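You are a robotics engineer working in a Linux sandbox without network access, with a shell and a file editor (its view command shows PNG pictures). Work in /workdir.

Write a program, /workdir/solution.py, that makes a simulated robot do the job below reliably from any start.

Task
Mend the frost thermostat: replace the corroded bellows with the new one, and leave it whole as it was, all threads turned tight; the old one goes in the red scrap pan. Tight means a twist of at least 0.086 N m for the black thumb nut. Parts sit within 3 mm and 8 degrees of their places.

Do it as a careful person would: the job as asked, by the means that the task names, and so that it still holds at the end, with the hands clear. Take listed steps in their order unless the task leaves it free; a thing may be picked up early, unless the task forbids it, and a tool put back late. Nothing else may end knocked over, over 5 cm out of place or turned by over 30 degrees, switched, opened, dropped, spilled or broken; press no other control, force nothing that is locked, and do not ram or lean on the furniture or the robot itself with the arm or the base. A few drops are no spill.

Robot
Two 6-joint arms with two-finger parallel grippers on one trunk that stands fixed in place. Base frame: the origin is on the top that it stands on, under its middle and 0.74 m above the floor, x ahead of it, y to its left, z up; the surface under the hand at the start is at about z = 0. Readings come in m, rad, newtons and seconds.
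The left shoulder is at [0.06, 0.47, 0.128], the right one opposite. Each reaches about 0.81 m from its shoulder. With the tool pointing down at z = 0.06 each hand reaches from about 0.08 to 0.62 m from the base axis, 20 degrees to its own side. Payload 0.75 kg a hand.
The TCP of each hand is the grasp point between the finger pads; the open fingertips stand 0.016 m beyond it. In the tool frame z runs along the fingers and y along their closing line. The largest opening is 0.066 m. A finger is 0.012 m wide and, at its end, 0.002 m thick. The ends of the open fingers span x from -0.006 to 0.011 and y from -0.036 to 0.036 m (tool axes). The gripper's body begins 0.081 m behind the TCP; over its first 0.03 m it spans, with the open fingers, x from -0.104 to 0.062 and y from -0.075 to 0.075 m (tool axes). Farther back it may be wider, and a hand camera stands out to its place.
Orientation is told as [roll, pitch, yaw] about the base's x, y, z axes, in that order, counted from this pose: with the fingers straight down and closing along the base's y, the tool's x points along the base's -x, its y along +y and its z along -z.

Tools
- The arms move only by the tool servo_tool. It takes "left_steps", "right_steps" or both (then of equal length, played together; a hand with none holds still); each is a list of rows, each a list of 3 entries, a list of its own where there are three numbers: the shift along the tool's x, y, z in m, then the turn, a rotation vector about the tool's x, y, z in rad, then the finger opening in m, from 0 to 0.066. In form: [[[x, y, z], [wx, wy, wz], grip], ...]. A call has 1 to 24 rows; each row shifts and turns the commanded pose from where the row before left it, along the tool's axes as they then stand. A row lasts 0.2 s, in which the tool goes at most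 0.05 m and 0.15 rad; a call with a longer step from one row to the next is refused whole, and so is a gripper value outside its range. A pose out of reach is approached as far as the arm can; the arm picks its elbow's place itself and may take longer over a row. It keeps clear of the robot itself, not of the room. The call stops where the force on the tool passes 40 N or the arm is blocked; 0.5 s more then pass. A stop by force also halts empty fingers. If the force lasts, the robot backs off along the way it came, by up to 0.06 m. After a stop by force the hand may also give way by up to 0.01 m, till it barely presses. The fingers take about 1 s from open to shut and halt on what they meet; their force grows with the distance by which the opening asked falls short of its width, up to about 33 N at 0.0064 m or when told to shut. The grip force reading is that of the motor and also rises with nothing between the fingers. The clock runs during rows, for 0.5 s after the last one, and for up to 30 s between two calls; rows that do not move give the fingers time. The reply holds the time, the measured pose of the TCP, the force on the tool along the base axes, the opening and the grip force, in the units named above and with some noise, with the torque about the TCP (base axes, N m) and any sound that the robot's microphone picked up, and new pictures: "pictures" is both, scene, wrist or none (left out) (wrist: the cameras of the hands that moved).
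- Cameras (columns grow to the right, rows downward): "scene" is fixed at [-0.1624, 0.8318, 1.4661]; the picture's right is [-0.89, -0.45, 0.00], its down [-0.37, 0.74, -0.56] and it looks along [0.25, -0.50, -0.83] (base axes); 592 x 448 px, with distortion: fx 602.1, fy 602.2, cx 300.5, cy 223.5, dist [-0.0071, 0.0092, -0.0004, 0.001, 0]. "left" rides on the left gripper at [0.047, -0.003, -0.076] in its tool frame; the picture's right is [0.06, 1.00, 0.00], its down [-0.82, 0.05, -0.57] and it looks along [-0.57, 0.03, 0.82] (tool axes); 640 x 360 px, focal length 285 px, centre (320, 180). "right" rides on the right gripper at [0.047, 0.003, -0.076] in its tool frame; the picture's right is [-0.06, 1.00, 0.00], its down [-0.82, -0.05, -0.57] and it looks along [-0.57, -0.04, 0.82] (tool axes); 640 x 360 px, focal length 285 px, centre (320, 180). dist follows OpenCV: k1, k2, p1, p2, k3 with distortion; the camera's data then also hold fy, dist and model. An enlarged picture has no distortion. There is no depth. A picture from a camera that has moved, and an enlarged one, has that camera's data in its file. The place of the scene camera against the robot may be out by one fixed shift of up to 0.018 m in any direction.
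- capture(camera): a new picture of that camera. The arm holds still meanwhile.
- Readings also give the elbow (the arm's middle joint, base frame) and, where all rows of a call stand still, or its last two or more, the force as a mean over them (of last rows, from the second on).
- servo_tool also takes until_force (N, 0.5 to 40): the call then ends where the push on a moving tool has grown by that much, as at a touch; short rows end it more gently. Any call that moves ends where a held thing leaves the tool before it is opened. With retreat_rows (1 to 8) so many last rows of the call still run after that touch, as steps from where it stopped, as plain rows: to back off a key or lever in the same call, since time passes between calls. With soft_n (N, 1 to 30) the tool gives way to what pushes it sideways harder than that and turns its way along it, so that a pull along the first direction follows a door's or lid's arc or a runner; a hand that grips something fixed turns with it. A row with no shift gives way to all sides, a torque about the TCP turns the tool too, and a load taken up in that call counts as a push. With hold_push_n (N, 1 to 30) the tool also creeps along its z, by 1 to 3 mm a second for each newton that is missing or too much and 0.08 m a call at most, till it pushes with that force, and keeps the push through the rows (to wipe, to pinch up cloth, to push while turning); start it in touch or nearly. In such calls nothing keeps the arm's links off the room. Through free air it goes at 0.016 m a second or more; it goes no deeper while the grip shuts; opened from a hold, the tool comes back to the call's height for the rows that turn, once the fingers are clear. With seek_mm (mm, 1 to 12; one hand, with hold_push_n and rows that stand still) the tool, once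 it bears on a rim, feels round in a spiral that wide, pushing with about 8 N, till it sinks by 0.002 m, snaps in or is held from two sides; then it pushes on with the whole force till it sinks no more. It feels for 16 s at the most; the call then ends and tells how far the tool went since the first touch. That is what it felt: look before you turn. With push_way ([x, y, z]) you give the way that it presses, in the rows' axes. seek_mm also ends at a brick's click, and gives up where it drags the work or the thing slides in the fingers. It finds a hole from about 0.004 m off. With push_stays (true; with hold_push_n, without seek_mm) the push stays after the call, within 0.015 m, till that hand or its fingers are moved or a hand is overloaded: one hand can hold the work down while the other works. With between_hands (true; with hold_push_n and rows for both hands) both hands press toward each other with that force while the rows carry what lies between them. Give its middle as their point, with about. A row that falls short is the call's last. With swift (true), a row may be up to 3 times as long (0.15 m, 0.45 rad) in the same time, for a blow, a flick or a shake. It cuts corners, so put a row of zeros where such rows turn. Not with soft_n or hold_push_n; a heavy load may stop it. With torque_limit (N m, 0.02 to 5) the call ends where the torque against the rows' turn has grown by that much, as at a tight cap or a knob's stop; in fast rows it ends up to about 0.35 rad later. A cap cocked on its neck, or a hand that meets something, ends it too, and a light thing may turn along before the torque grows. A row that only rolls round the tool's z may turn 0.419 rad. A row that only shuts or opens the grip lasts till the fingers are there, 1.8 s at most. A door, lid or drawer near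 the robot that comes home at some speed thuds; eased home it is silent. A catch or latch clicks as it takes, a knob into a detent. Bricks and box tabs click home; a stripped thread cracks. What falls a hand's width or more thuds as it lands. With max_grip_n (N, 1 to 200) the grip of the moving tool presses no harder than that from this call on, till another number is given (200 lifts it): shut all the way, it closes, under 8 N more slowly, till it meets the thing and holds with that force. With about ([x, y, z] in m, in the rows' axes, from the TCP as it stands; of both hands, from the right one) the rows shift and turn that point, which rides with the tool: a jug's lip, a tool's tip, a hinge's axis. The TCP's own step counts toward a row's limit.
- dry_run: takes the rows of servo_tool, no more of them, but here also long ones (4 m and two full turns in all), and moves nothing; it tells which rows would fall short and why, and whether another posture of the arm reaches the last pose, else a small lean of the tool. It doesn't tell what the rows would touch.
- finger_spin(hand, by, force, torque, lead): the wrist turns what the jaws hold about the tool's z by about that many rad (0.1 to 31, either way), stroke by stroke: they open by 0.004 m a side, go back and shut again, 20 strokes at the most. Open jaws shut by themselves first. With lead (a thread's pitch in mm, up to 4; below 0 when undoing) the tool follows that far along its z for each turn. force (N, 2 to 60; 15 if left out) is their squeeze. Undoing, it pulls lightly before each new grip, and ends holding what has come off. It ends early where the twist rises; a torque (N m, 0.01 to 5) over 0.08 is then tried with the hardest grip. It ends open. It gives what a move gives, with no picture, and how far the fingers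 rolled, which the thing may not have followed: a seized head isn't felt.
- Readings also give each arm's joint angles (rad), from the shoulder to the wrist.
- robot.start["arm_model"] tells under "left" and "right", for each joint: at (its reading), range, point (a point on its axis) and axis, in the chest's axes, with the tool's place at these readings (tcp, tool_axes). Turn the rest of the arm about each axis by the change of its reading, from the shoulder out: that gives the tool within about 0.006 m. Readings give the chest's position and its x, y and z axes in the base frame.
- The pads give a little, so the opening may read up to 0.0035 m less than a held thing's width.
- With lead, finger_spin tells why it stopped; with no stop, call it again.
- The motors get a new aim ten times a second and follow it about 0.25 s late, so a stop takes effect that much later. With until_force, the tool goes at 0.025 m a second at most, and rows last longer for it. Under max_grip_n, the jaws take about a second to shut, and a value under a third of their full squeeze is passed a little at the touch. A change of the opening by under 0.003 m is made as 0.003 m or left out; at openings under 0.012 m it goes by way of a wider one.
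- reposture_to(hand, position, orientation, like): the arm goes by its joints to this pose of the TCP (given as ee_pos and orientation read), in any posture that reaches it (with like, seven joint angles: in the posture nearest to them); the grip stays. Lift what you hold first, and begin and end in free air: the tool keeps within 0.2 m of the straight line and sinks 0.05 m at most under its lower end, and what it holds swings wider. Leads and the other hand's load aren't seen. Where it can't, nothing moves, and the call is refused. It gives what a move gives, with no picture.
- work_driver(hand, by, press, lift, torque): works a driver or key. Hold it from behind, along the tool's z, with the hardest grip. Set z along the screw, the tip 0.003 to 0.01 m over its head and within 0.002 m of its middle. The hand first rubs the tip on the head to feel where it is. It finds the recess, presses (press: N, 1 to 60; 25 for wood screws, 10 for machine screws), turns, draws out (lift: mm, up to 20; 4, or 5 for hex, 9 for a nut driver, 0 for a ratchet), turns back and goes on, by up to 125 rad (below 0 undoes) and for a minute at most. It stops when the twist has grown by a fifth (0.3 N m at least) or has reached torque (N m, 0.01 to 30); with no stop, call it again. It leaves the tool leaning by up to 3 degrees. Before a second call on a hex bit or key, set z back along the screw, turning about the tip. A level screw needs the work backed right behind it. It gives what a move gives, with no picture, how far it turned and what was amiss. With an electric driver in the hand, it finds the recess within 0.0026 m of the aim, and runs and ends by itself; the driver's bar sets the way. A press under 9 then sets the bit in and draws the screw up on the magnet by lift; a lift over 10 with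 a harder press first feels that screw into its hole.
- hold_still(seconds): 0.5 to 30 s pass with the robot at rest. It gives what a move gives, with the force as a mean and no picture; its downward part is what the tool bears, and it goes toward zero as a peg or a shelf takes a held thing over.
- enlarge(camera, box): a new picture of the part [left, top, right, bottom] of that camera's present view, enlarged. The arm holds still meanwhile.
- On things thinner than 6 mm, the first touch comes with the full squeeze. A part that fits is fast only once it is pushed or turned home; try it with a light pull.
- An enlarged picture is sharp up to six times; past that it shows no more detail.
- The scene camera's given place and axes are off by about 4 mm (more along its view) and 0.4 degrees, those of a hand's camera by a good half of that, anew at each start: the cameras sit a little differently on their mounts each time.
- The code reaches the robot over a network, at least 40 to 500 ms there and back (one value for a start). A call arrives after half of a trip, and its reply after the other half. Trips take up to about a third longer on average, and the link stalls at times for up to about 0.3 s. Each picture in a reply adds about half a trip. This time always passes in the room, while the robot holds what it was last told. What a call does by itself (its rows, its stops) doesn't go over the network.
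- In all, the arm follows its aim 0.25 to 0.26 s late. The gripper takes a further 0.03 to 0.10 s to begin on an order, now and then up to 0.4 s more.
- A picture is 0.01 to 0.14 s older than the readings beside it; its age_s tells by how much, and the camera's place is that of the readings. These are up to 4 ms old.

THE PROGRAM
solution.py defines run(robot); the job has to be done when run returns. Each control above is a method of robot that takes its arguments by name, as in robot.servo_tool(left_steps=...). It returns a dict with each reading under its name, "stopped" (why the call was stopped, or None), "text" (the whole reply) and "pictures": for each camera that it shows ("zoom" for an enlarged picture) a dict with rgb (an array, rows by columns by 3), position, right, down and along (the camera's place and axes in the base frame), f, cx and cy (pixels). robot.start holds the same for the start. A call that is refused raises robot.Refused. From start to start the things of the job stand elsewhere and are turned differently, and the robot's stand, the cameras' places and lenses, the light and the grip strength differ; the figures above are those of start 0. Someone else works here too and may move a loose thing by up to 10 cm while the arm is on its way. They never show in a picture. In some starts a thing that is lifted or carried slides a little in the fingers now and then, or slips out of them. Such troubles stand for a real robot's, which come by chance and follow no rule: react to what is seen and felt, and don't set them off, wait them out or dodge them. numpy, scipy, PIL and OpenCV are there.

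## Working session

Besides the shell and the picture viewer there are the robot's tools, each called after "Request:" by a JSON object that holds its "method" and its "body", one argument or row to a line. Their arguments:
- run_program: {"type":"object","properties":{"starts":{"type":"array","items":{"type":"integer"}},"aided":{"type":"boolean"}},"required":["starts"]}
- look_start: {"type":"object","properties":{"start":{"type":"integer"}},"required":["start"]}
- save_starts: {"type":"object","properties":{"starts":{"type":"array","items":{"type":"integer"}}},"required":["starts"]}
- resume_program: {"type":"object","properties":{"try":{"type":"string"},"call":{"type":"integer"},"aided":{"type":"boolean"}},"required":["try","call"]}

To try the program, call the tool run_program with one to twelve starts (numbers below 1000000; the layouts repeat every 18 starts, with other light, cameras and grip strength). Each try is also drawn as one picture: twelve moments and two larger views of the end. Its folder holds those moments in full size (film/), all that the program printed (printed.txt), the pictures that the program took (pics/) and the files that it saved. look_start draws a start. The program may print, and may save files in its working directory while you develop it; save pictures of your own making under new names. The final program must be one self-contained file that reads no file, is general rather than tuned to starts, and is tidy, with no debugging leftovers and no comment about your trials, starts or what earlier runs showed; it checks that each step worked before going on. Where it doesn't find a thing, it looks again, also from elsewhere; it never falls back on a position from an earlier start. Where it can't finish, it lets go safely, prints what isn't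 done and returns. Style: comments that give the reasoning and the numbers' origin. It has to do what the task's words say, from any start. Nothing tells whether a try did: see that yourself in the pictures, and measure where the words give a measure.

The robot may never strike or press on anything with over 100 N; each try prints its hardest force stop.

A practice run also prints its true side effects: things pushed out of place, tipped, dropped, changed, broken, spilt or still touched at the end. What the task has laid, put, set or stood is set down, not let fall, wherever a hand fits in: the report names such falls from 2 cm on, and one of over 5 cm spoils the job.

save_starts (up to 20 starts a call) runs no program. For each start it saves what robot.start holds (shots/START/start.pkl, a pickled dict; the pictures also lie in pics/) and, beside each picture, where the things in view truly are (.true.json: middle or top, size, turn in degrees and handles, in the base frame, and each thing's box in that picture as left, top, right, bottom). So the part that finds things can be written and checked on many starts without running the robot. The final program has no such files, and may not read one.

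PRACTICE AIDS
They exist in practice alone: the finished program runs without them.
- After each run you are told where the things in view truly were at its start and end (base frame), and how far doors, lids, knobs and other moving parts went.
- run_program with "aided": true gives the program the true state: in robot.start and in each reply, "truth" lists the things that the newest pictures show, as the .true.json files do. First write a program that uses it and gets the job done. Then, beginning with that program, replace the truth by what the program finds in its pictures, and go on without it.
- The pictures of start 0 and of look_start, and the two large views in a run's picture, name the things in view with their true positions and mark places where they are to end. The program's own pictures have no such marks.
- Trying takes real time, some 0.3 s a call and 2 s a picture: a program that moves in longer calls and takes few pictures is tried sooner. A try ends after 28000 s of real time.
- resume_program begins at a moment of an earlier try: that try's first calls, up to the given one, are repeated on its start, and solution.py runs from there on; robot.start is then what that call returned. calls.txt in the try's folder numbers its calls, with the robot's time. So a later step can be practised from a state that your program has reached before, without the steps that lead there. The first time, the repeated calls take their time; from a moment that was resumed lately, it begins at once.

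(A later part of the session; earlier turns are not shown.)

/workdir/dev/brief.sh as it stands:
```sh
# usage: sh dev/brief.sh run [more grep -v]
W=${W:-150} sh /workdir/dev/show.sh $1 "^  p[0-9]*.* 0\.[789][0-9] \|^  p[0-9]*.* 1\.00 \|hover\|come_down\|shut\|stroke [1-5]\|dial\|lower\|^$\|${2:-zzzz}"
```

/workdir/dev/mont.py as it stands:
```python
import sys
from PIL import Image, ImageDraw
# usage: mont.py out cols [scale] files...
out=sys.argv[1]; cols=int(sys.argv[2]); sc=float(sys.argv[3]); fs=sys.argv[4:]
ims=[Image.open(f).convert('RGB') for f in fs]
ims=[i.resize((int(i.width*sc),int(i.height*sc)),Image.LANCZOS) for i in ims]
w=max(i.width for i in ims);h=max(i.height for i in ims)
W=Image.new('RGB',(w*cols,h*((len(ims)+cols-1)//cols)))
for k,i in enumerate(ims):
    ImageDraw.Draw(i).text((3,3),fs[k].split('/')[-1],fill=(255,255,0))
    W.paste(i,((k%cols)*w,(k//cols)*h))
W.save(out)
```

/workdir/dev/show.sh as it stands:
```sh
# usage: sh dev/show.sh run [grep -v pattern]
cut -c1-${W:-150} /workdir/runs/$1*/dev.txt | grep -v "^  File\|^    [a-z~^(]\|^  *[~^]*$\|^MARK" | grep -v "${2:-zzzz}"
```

```bash
cd /workdir && sed -n '/STEP 12/,$p' runs/063_start215/dev.txt | head -24 | cut -c1-180; W=200 sh dev/brief.sh 063_start215 rank | sed -n '/STEP 2/,/STEP 7/p' | cut -c1-200 | head -120
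```

```text
STEP 12 screw on the other nut real 2849
  p194 c905 r thermo 0.79 n=91 d=-0.4,2.3,-1.2 0.5 e -4,1,0 -0
  p194 c905 r nut 0.95 n=34 d=-0.0,1.5,0.2 0.1 e -4,0,0 -112
   hover 0.7,4.7,-12.1 -2.2,-0.0,-1.1 0.1,-2.7,1.3,0.5,-0.4,-0.1
  p195 c907 r thermo 0.79 n=92 d=0.0,0.2,0.1 0.1 e -5,1,0 0
  p195 c907 r nut 0.95 n=34 d=0.1,0.0,0.0 0.0 e -4,0,0 -112
   hover 0.5,6.0,-11.3 -1.5,0.0,-0.8 0.1,-2.7,1.3,0.5,-0.4,-0.1
  p196 c909 r thermo 0.79 n=92 d=-0.1,-0.0,0.1 0.0 e -5,1,0 0
  p196 c909 r nut 0.95 n=34 d=0.0,0.1,0.1 0.0 e -4,1,0 -112
   hover 0.5,5.6,-11.4 -1.5,0.0,-0.7 0.1,-2.7,1.3,0.5,-0.4,-0.1
  p197 c911 r thermo 0.79 n=92 d=0.1,-0.0,0.1 0.0 e -5,1,0 0
  p197 c911 r nut 0.95 n=34 d=-0.1,0.0,-0.0 0.0 e -4,1,0 -112
   hover 0.5,5.2,-11.7 -1.6,0.0,-0.7 0.1,-2.7,1.3,0.5,-0.4,-0.1
   shut thumb nut 0.0000
   TROUBLE the thumb nut is not where it was
     rank thumb nut 1.01 0.81 b0.16 t0 79,-79,0 | 0.72 0.60 b0.11 t90 84,-78,8 | 0.72 0.60 b0.11 t90 83,-77,8 63
     rank thumb nut 1.01 0.81 b0.16 t0 79,-79,0 | 0.79 0.66 b0.11 t90 84,-78,8 | 0.70 0.58 b0.11 t90 76,-84,8 8
     rank thumb nut 1.17 0.80 b0.16 t0 79,-80,0 | 0.49 0.33 b0.11 t90 84,-78,8 | 0.45 0.32 b0.11 t90 74,-82,8 7
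  p199 c923 r nut 0.79 n=114 d=-0.4,-0.6,0.1 0.0 e -4,-0,0 -92
  p200 c925 r thermo 0.83 n=73 d=0.6,-0.6,0.9 0.1 e -5,1,0 0
  p200 c925 r nut 0.95 n=34 d=0.2,0.6,0.3 0.0 e -4,0,0 -92
   hover 0.7,6.0,-10.3 -1.3,-0.1,-0.5 0.1,-2.7,1.3,0.5,-0.4,-0.1
  p201 c927 r thermo 0.76 n=73 d=0.1,0.0,0.0 0.1 e -5,1,0 0
  p201 c927 r nut 0.95 n=34 d=0.1,0.1,0.0 0.0 e -4,0,0 -92
STEP 2 take off the knob real 109
   [57] servo_tool None | heard: pop
   pull 6 -1.8,2.2,-7.5 0.7,3.3,19.3 3.0 0.03 0.06
STEP 3 take off the cover real 253
   [93] servo_tool None | heard: pop
   pull 6 7.3,-15.1,-6.3 1.4,-0.9,17.8 5.4 0.06 0.00
   TROUBLE there is no clear way for the right arm
   TROUBLE there is no clear way for the left arm
  p28 c101 r thermo FAIL 0.50 n=62 d=0.0,-0.0,0.0 0.0 e -6,1,0 0
  p28 c101 r thermo 0.63 n=48 d=0.2,-4.1,0.6 0.5 e -6,4,0 1
STEP 4 undo one nut real 523
   stroke 0.12 0.2,0.0,16.2 0.41,0.01,-0.11 -0.2,-0.1,19.3 0.0138 strayed 1.2,-2.4 0.08
   stroke 6.51 -0.2,-3.0,11.5 0.22,-0.12,0.00 0.5,0.2,19.3 0.0138 strayed -4.6,-6.6 0.00
   lift 0.80 0.93 10.9
   lift 0.62 0.94 24.1
STEP 5 undo the other nut real 845
   stroke 0.12 -0.3,-6.2,19.4 0.17,0.07,-0.04 -0.6,-0.4,20.7 0.0138 strayed -4.8,-6.7 -0.26
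   stroke 0.24 0.1,0.2,9.0 -0.32,0.04,-0.09 0.0,-0.4,19.3 0.0138 strayed -5.5,-4.9 -0.48
   stroke 0.36 1.9,-8.9,11.2 -0.10,-0.05,-0.02 0.5,-0.0,19.9 0.0138 strayed -6.0,-4.9 0.10
   stroke 0.49 -0.5,-11.7,12.7 -0.11,0.10,-0.03 0.5,0.0,20.1 0.0138 strayed -6.7,-5.1 0.08
   stroke 0.61 -0.6,-18.7,13.6 0.28,-0.04,-0.05 -0.4,0.1,20.1 0.0138 strayed -7.3,-5.0 -0.21
   stroke 0.74 -0.7,-7.9,13.7 0.00,0.03,-0.01 0.1,-0.1,20.4 0.0138 strayed -7.3,-4.7 -0.15
   stroke 0.86 -0.3,-14.2,16.4 0.29,0.00,-0.07 1.2,-0.1,20.0 0.0138 strayed -7.2,-4.3 0.25
   stroke 0.99 -0.5,-3.8,11.6 -0.25,-0.05,-0.05 0.3,-0.0,19.8 0.0138 strayed -7.5,-4.4 -0.22
   TROUBLE the thumb nut does not come off
   stroke 6.26 -1.6,-3.4,9.8 0.31,0.01,-0.07 1.0,-0.2,20.3 0.0138 strayed -2.1,0.6 0.92
   lift 0.55 0.88 10.1
STEP 6 take off the bridge real 2246
  p151 c724 r thermo 0.65 n=13 d=1.6,0.1,0.7 0.1 e -6,1,-0 0
STEP 7 put the old bellows in the pan real 2289
```

```bash
cd /workdir && sed -n '/STEP 3/,/STEP 4/p' runs/063_start215/dev.txt | cut -c1-180; sed -n '/STEP 5/,$p' runs/063_start215/dev.txt | head -24 | cut -c1-180;  grep hover runs/063_start215/dev.txt | cut -c1-100 | head -60
```

```text
STEP 3 take off the cover real 253
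  p23 c72 l thermo 0.98 n=128 d=-1.3,-0.5,-0.2 0.3 e -6,0,0 0
   hover -6.6,-1.4,12.0 -1.1,-0.6,-1.0 -0.76,-0.27,-0.17,0.61,0.09,-0.52
  p24 c74 l thermo 0.98 n=128 d=-0.3,0.2,0.0 0.0 e -6,-0,0 0
   hover -6.8,-1.2,7.5 -0.87,-0.61,-0.30 0.0,-1.6,1.5,0.5,-0.7,-0.1
  p25 c76 l thermo 0.96 n=136 d=-0.2,-0.0,0.0 0.0 e -6,-0,0 0
   hover -0.7,-2.2,15.9 -1.6,-0.9,-0.3 0.2,-2.4,0.9,0.4,-0.4,-0.0
  p26 c78 l thermo 0.98 n=134 d=0.3,-0.0,0.1 0.0 e -6,-0,0 0
   hover 0.3,-1.0,3.3 -0.58,-0.06,-0.33 0.1,-2.3,0.6,0.5,-0.3,-0.3
   shut cover 0.0550
  p27 c87 r thermo 0.91 n=35 d=-1.1,0.2,0.1 0.1 e -6,1,0 0
   hover 0.30,-0.97,0.32 -0.26,-0.33,0.16 0.1,-2.0,0.0,0.2,0.5,-0.4
   shut bridge 0.0045
   [93] servo_tool None | heard: pop
   pull 6 7.3,-15.1,-6.3 1.4,-0.9,17.8 5.4 0.06 0.00
   TROUBLE there is no clear way for the right arm
   TROUBLE there is no clear way for the left arm
  p28 c101 r thermo FAIL 0.50 n=62 d=0.0,-0.0,0.0 0.0 e -6,1,0 0
  p28 c101 r thermo 0.63 n=48 d=0.2,-4.1,0.6 0.5 e -6,4,0 1
  p29 c103 r bellow 0.96 n=63 d=-0.9,-0.9,0.4 0.1 e -3,-1,1 -104
  p30 c105 r tray 0.95 n=238 d=1.9,1.5,0.0 0.3 e -6,1,0 -0
  p31 c108 r pan 0.92 n=346 d=-0.6,-1.7,0.0 0.5 e -2,-1,-0 1
  p32 c111 l cover 0.88 n=95 d=0.1,-0.0,-0.4 0.3 e -6,0,0 -0
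  p32 c111 l thermo 0.94 n=270 d=0.1,5.0,-0.8 0.6 e -5,-0,0 0
     lower -> 1.8,0.8,0.7 0.06,-0.51,0.14 F 1.5,-1.6,9.6
  p33 c115 l thermo 0.86 n=282 d=-0.4,-0.4,-0.5 0.2 e -5,-0,0 0
  p33 c115 l cover 0.89 n=126 d=-0.5,-0.6,0.8 0.1 e -5,1,1 0
MARK 4 call 115 t 322.3
STEP 4 undo one nut real 523
STEP 5 undo the other nut real 845
  p58 c226 l thermo 0.92 n=355 d=1.3,-0.4,-0.3 0.5 e -5,-0,0 0
   hover -10.8,3.1,3.4 0.01,-0.28,-0.79 0.1,-2.0,0.1,0.4,0.4,-0.3
  p59 c228 l thermo 0.93 n=321 d=0.0,0.1,0.0 0.1 e -5,-0,0 0
   hover -0.7,-2.4,3.9 -0.72,-0.21,-0.17 0.1,-2.1,-0.1,0.3,0.2,-0.3
  p60 c230 l thermo 0.91 n=318 d=0.0,-0.1,0.0 0.1 e -5,-0,0 0
   hover 0.1,-0.2,1.4 -0.23,-0.12,0.07 0.1,-2.1,-0.1,0.2,0.2,-0.2
   shut thumb nut 0.0138
  p61 c237 l thermo 0.78 n=172 d=0.7,-1.2,-0.2 0.3 e -6,-1,0 -0
   stroke 0.12 -0.3,-6.2,19.4 0.17,0.07,-0.04 -0.6,-0.4,20.7 0.0138 strayed -4.8,-6.7 -0.26
  p62 c241 l thermo 0.92 n=287 d=0.6,-0.9,-0.2 0.6 e -6,-1,0 0
   shut thumb nut 0.0138
  p63 c249 l thermo 0.85 n=172 d=0.9,0.1,0.0 0.5 e -5,-1,0 -0
   stroke 0.24 0.1,0.2,9.0 -0.32,0.04,-0.09 0.0,-0.4,19.3 0.0138 strayed -5.5,-4.9 -0.48
  p64 c253 l thermo 0.89 n=284 d=-0.5,-0.1,0.1 0.9 e -5,-1,0 -0
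   shut thumb nut 0.0138
  p65 c258 l thermo 0.89 n=178 d=0.4,0.6,0.1 0.1 e -5,-1,-0 -0
   stroke 0.36 1.9,-8.9,11.2 -0.10,-0.05,-0.02 0.5,-0.0,19.9 0.0138 strayed -6.0,-4.9 0.10
  p66 c262 l thermo 0.93 n=268 d=0.3,0.2,0.1 0.2 e -5,-1,-0 1
   shut thumb nut 0.0138
  p67 c270 l thermo 0.90 n=180 d=0.9,0.5,0.1 0.1 e -6,-1,-0 -0
   stroke 0.49 -0.5,-11.7,12.7 -0.11,0.10,-0.03 0.5,0.0,20.1 0.0138 strayed -6.7,-5.1 0.08
  p68 c274 l thermo 0.94 n=274 d=-0.2,-0.3,-0.1 0.2 e -5,-0,-0 0
   shut thumb nut 0.0138
   hover 1.0,0.0,4.8 0.71,-0.33,-0.35 0.1,-1.8,-0.0,0.4,0.2,-0.3
   hover -0.2,-1.6,-1.2 0.01,-0.43,-0.30 0.3,-1.7,-0.3,0.0,0.4,0.0
   hover -6.6,-1.4,12.0 -1.1,-0.6,-1.0 -0.76,-0.27,-0.17,0.61,0.09,-0.52
   hover -6.8,-1.2,7.5 -0.87,-0.61,-0.30 0.0,-1.6,1.5,0.5,-0.7,-0.1
   hover -0.7,-2.2,15.9 -1.6,-0.9,-0.3 0.2,-2.4,0.9,0.4,-0.4,-0.0
   hover 0.3,-1.0,3.3 -0.58,-0.06,-0.33 0.1,-2.3,0.6,0.5,-0.3,-0.3
   hover 0.30,-0.97,0.32 -0.26,-0.33,0.16 0.1,-2.0,0.0,0.2,0.5,-0.4
   hover 0.6,-2.9,-5.4 -1.3,-0.1,-0.2 0.2,-1.9,0.1,0.0,0.2,-0.2
   hover -0.9,1.3,-0.7 0.25,0.10,0.29 0.2,-1.9,0.1,0.2,-0.1,-0.4
   hover 1.4,-1.4,-0.5 -0.20,-0.14,-0.22 -0.0,-1.7,0.2,-0.0,0.3,-0.4
   hover -10.8,3.1,3.4 0.01,-0.28,-0.79 0.1,-2.0,0.1,0.4,0.4,-0.3
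   hover -0.7,-2.4,3.9 -0.72,-0.21,-0.17 0.1,-2.1,-0.1,0.3,0.2,-0.3
   hover 0.1,-0.2,1.4 -0.23,-0.12,0.07 0.1,-2.1,-0.1,0.2,0.2,-0.2
   hover 0.5,2.1,-2.4 0.41,0.12,0.10 0.0,-1.6,-0.1,0.4,0.4,0.0
   hover -2.0,-1.5,2.1 0.13,0.71,-0.05 0.2,-2.5,0.9,0.4,0.0,-0.2
   hover -1.3,2.6,1.3 0.35,0.04,0.28 0.4,-2.2,0.3,0.3,-0.3,-0.3
   hover -0.13,0.89,0.65 -0.05,0.16,0.39 0.2,-2.3,0.9,0.6,-0.4,-0.3
   hover -0.4,-0.3,-1.9 0.39,0.23,0.32 0.1,-1.4,-0.3,0.4,0.4,-0.1
   hover -1.2,0.4,2.2 0.18,-0.44,-0.01 0.5,-2.3,0.5,0.5,0.3,-0.1
   hover 1.1,-0.5,-1.8 -0.79,0.20,0.03 -0.0,-2.0,0.6,0.5,0.4,-0.5
   hover 1.2,-0.1,-0.4 -0.48,0.19,0.43 -0.1,-2.1,0.7,0.7,0.2,-1.0
   hover 0.7,4.7,-12.1 -2.2,-0.0,-1.1 0.1,-2.7,1.3,0.5,-0.4,-0.1
   hover 0.5,6.0,-11.3 -1.5,0.0,-0.8 0.1,-2.7,1.3,0.5,-0.4,-0.1
   hover 0.5,5.6,-11.4 -1.5,0.0,-0.7 0.1,-2.7,1.3,0.5,-0.4,-0.1
   hover 0.5,5.2,-11.7 -1.6,0.0,-0.7 0.1,-2.7,1.3,0.5,-0.4,-0.1
   hover 0.7,6.0,-10.3 -1.3,-0.1,-0.5 0.1,-2.7,1.3,0.5,-0.4,-0.1
   hover 0.8,5.9,-10.3 -1.3,-0.1,-0.5 0.1,-2.7,1.3,0.5,-0.4,-0.1
   hover 0.8,5.6,-10.3 -1.4,-0.1,-0.5 0.1,-2.7,1.3,0.5,-0.4,-0.1
   hover 0.8,5.5,-10.3 -1.4,-0.1,-0.5 0.1,-2.7,1.3,0.5,-0.4,-0.1
   hover 0.8,6.6,-10.0 -1.6,-0.2,-0.6 0.1,-2.7,1.3,0.5,-0.4,-0.1
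   hover 0.9,6.4,-10.4 -1.5,-0.1,-0.5 0.1,-2.7,1.3,0.5,-0.4,-0.1
   hover 1.0,6.3,-10.8 -1.5,-0.1,-0.5 0.1,-2.7,1.3,0.5,-0.4,-0.1
   hover 1.0,6.0,-11.1 -1.5,-0.1,-0.5 0.1,-2.7,1.3,0.5,-0.4,-0.1
   hover 0.9,6.5,-10.9 -1.6,-0.1,-0.7 0.1,-2.7,1.3,0.5,-0.4,-0.1
   hover 0.9,6.3,-11.2 -1.5,-0.1,-0.4 0.1,-2.7,1.3,0.5,-0.4,-0.1
   hover 0.8,5.8,-10.9 -1.6,-0.1,-0.4 0.1,-2.7,1.3,0.5,-0.4,-0.1
   hover 0.8,5.5,-11.1 -1.6,-0.1,-0.4 0.1,-2.7,1.3,0.5,-0.4,-0.1
   hover 0.3,6.5,-10.2 -1.5,0.1,-0.4 0.1,-2.7,1.3,0.5,-0.4,-0.1
   hover 0.9,6.2,-10.7 -1.5,-0.1,-0.3 0.1,-2.7,1.3,0.5,-0.4,-0.1
   hover 0.8,5.7,-10.7 -1.5,-0.1,-0.3 0.1,-2.7,1.3,0.5,-0.4,-0.1
   hover 0.7,5.3,-10.9 -1.5,-0.1,-0.3 0.1,-2.7,1.3,0.5,-0.4,-0.1
   hover 0.3,6.7,-11.1 -1.6,0.1,-0.4 0.1,-2.7,1.3,0.5,-0.4,-0.1
   hover 0.8,6.2,-11.5 -1.6,0.1,-0.4 0.1,-2.7,1.3,0.5,-0.4,-0.1
   hover 0.5,5.4,-11.1 -1.6,-0.1,-0.4 0.1,-2.7,1.3,0.5,-0.4,-0.1
   hover 0.4,4.9,-11.4 -1.6,-0.1,-0.4 0.1,-2.7,1.3,0.5,-0.4,-0.1
   hover 0.9,6.3,-11.1 -1.5,-0.1,-0.8 0.1,-2.7,1.3,0.5,-0.4,-0.1
   hover 0.8,6.0,-10.6 -1.5,-0.1,-0.7 0.1,-2.7,1.3,0.5,-0.4,-0.1
   hover 0.6,5.6,-10.9 -1.6,-0.1,-0.7 0.1,-2.7,1.3,0.5,-0.4,-0.1
   hover 0.6,5.1,-11.0 -1.6,-0.1,-0.6 0.1,-2.7,1.3,0.5,-0.4,-0.1
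   hover 0.6,6.0,-10.7 -1.7,0.0,-0.7 0.1,-2.7,1.3,0.5,-0.4,-0.1
   hover 0.5,4.9,-11.3 -1.6,0.0,-0.6 0.1,-2.7,1.3,0.5,-0.4,-0.1
   hover 0.5,4.5,-11.5 -1.7,-0.0,-0.5 0.1,-2.7,1.3,0.5,-0.4,-0.1
   hover 0.5,4.2,-11.8 -1.7,-0.0,-0.5 0.1,-2.7,1.3,0.5,-0.4,-0.1
```

```bash
cd /workdir && python3 dev/mont.py /tmp/m.jpg 2 0.7 runs/063_start215/v_02[6-8]_*.jpg runs/063_start215/v_194_*.jpg; ls runs/063_start215/film | head -20
```

```text
00_0s.png
01_60s.png
02_106s.png
03_183s.png
04_312s.png
05_486s.png
06_675s.png
07_929s.png
08_1145s.png
09_1415s.png
10_1659s.png
11_1972s.png
```

View /workdir/runs/063_start215/film.png

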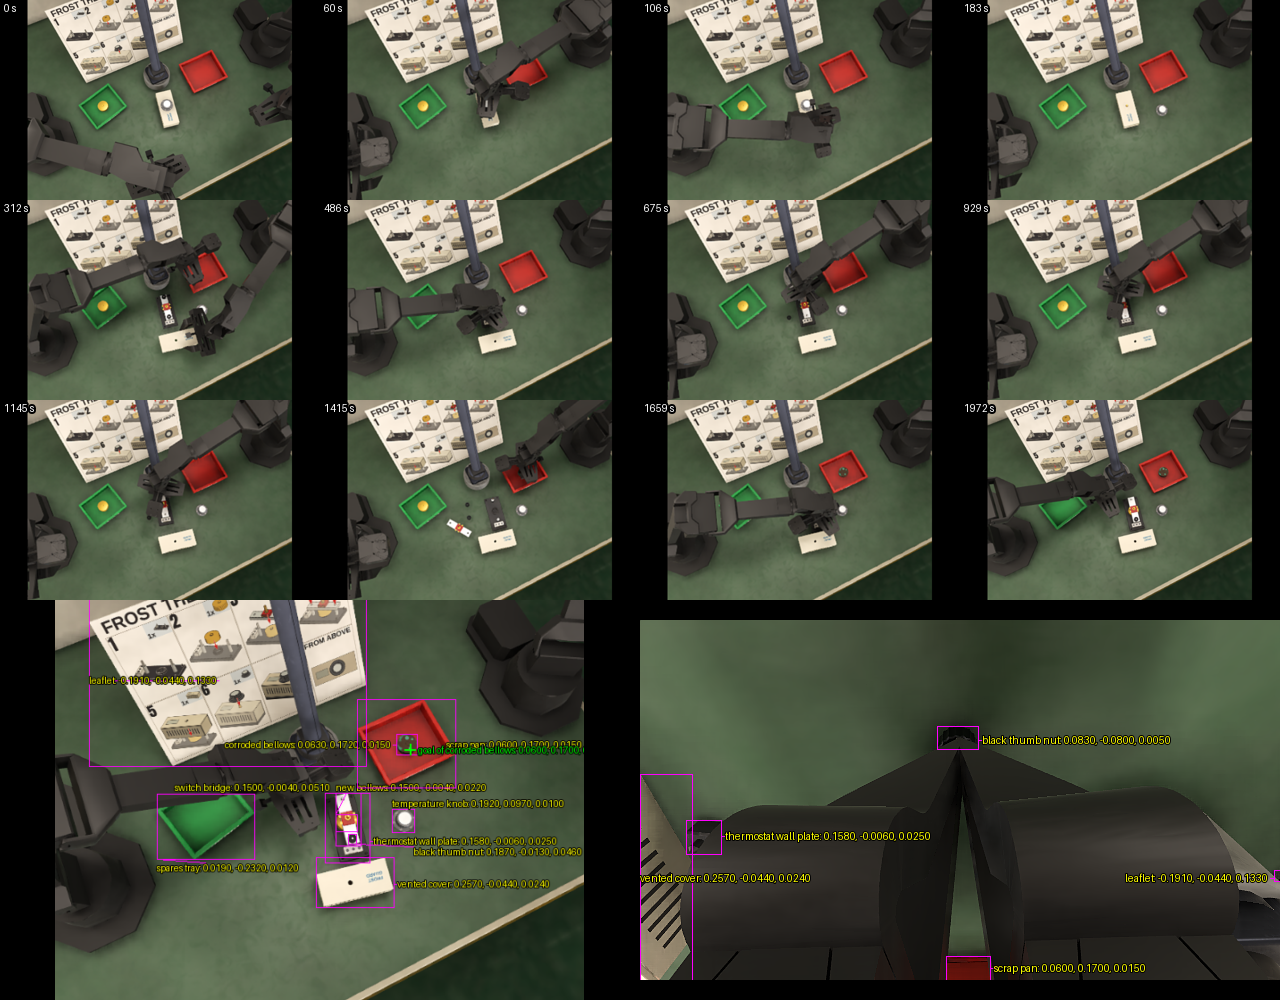

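```bash
cd /workdir && wc -l src/*.py
```

```text
    95 src/00_geometry.py
   259 src/10_arm.py
   328 src/20_vision.py
    38 src/25_parts.py
   276 src/30_world.py
   210 src/40_plan.py
    42 src/45_dial.py
   299 src/50_skills.py
   541 src/60_job.py
  2088 total
```

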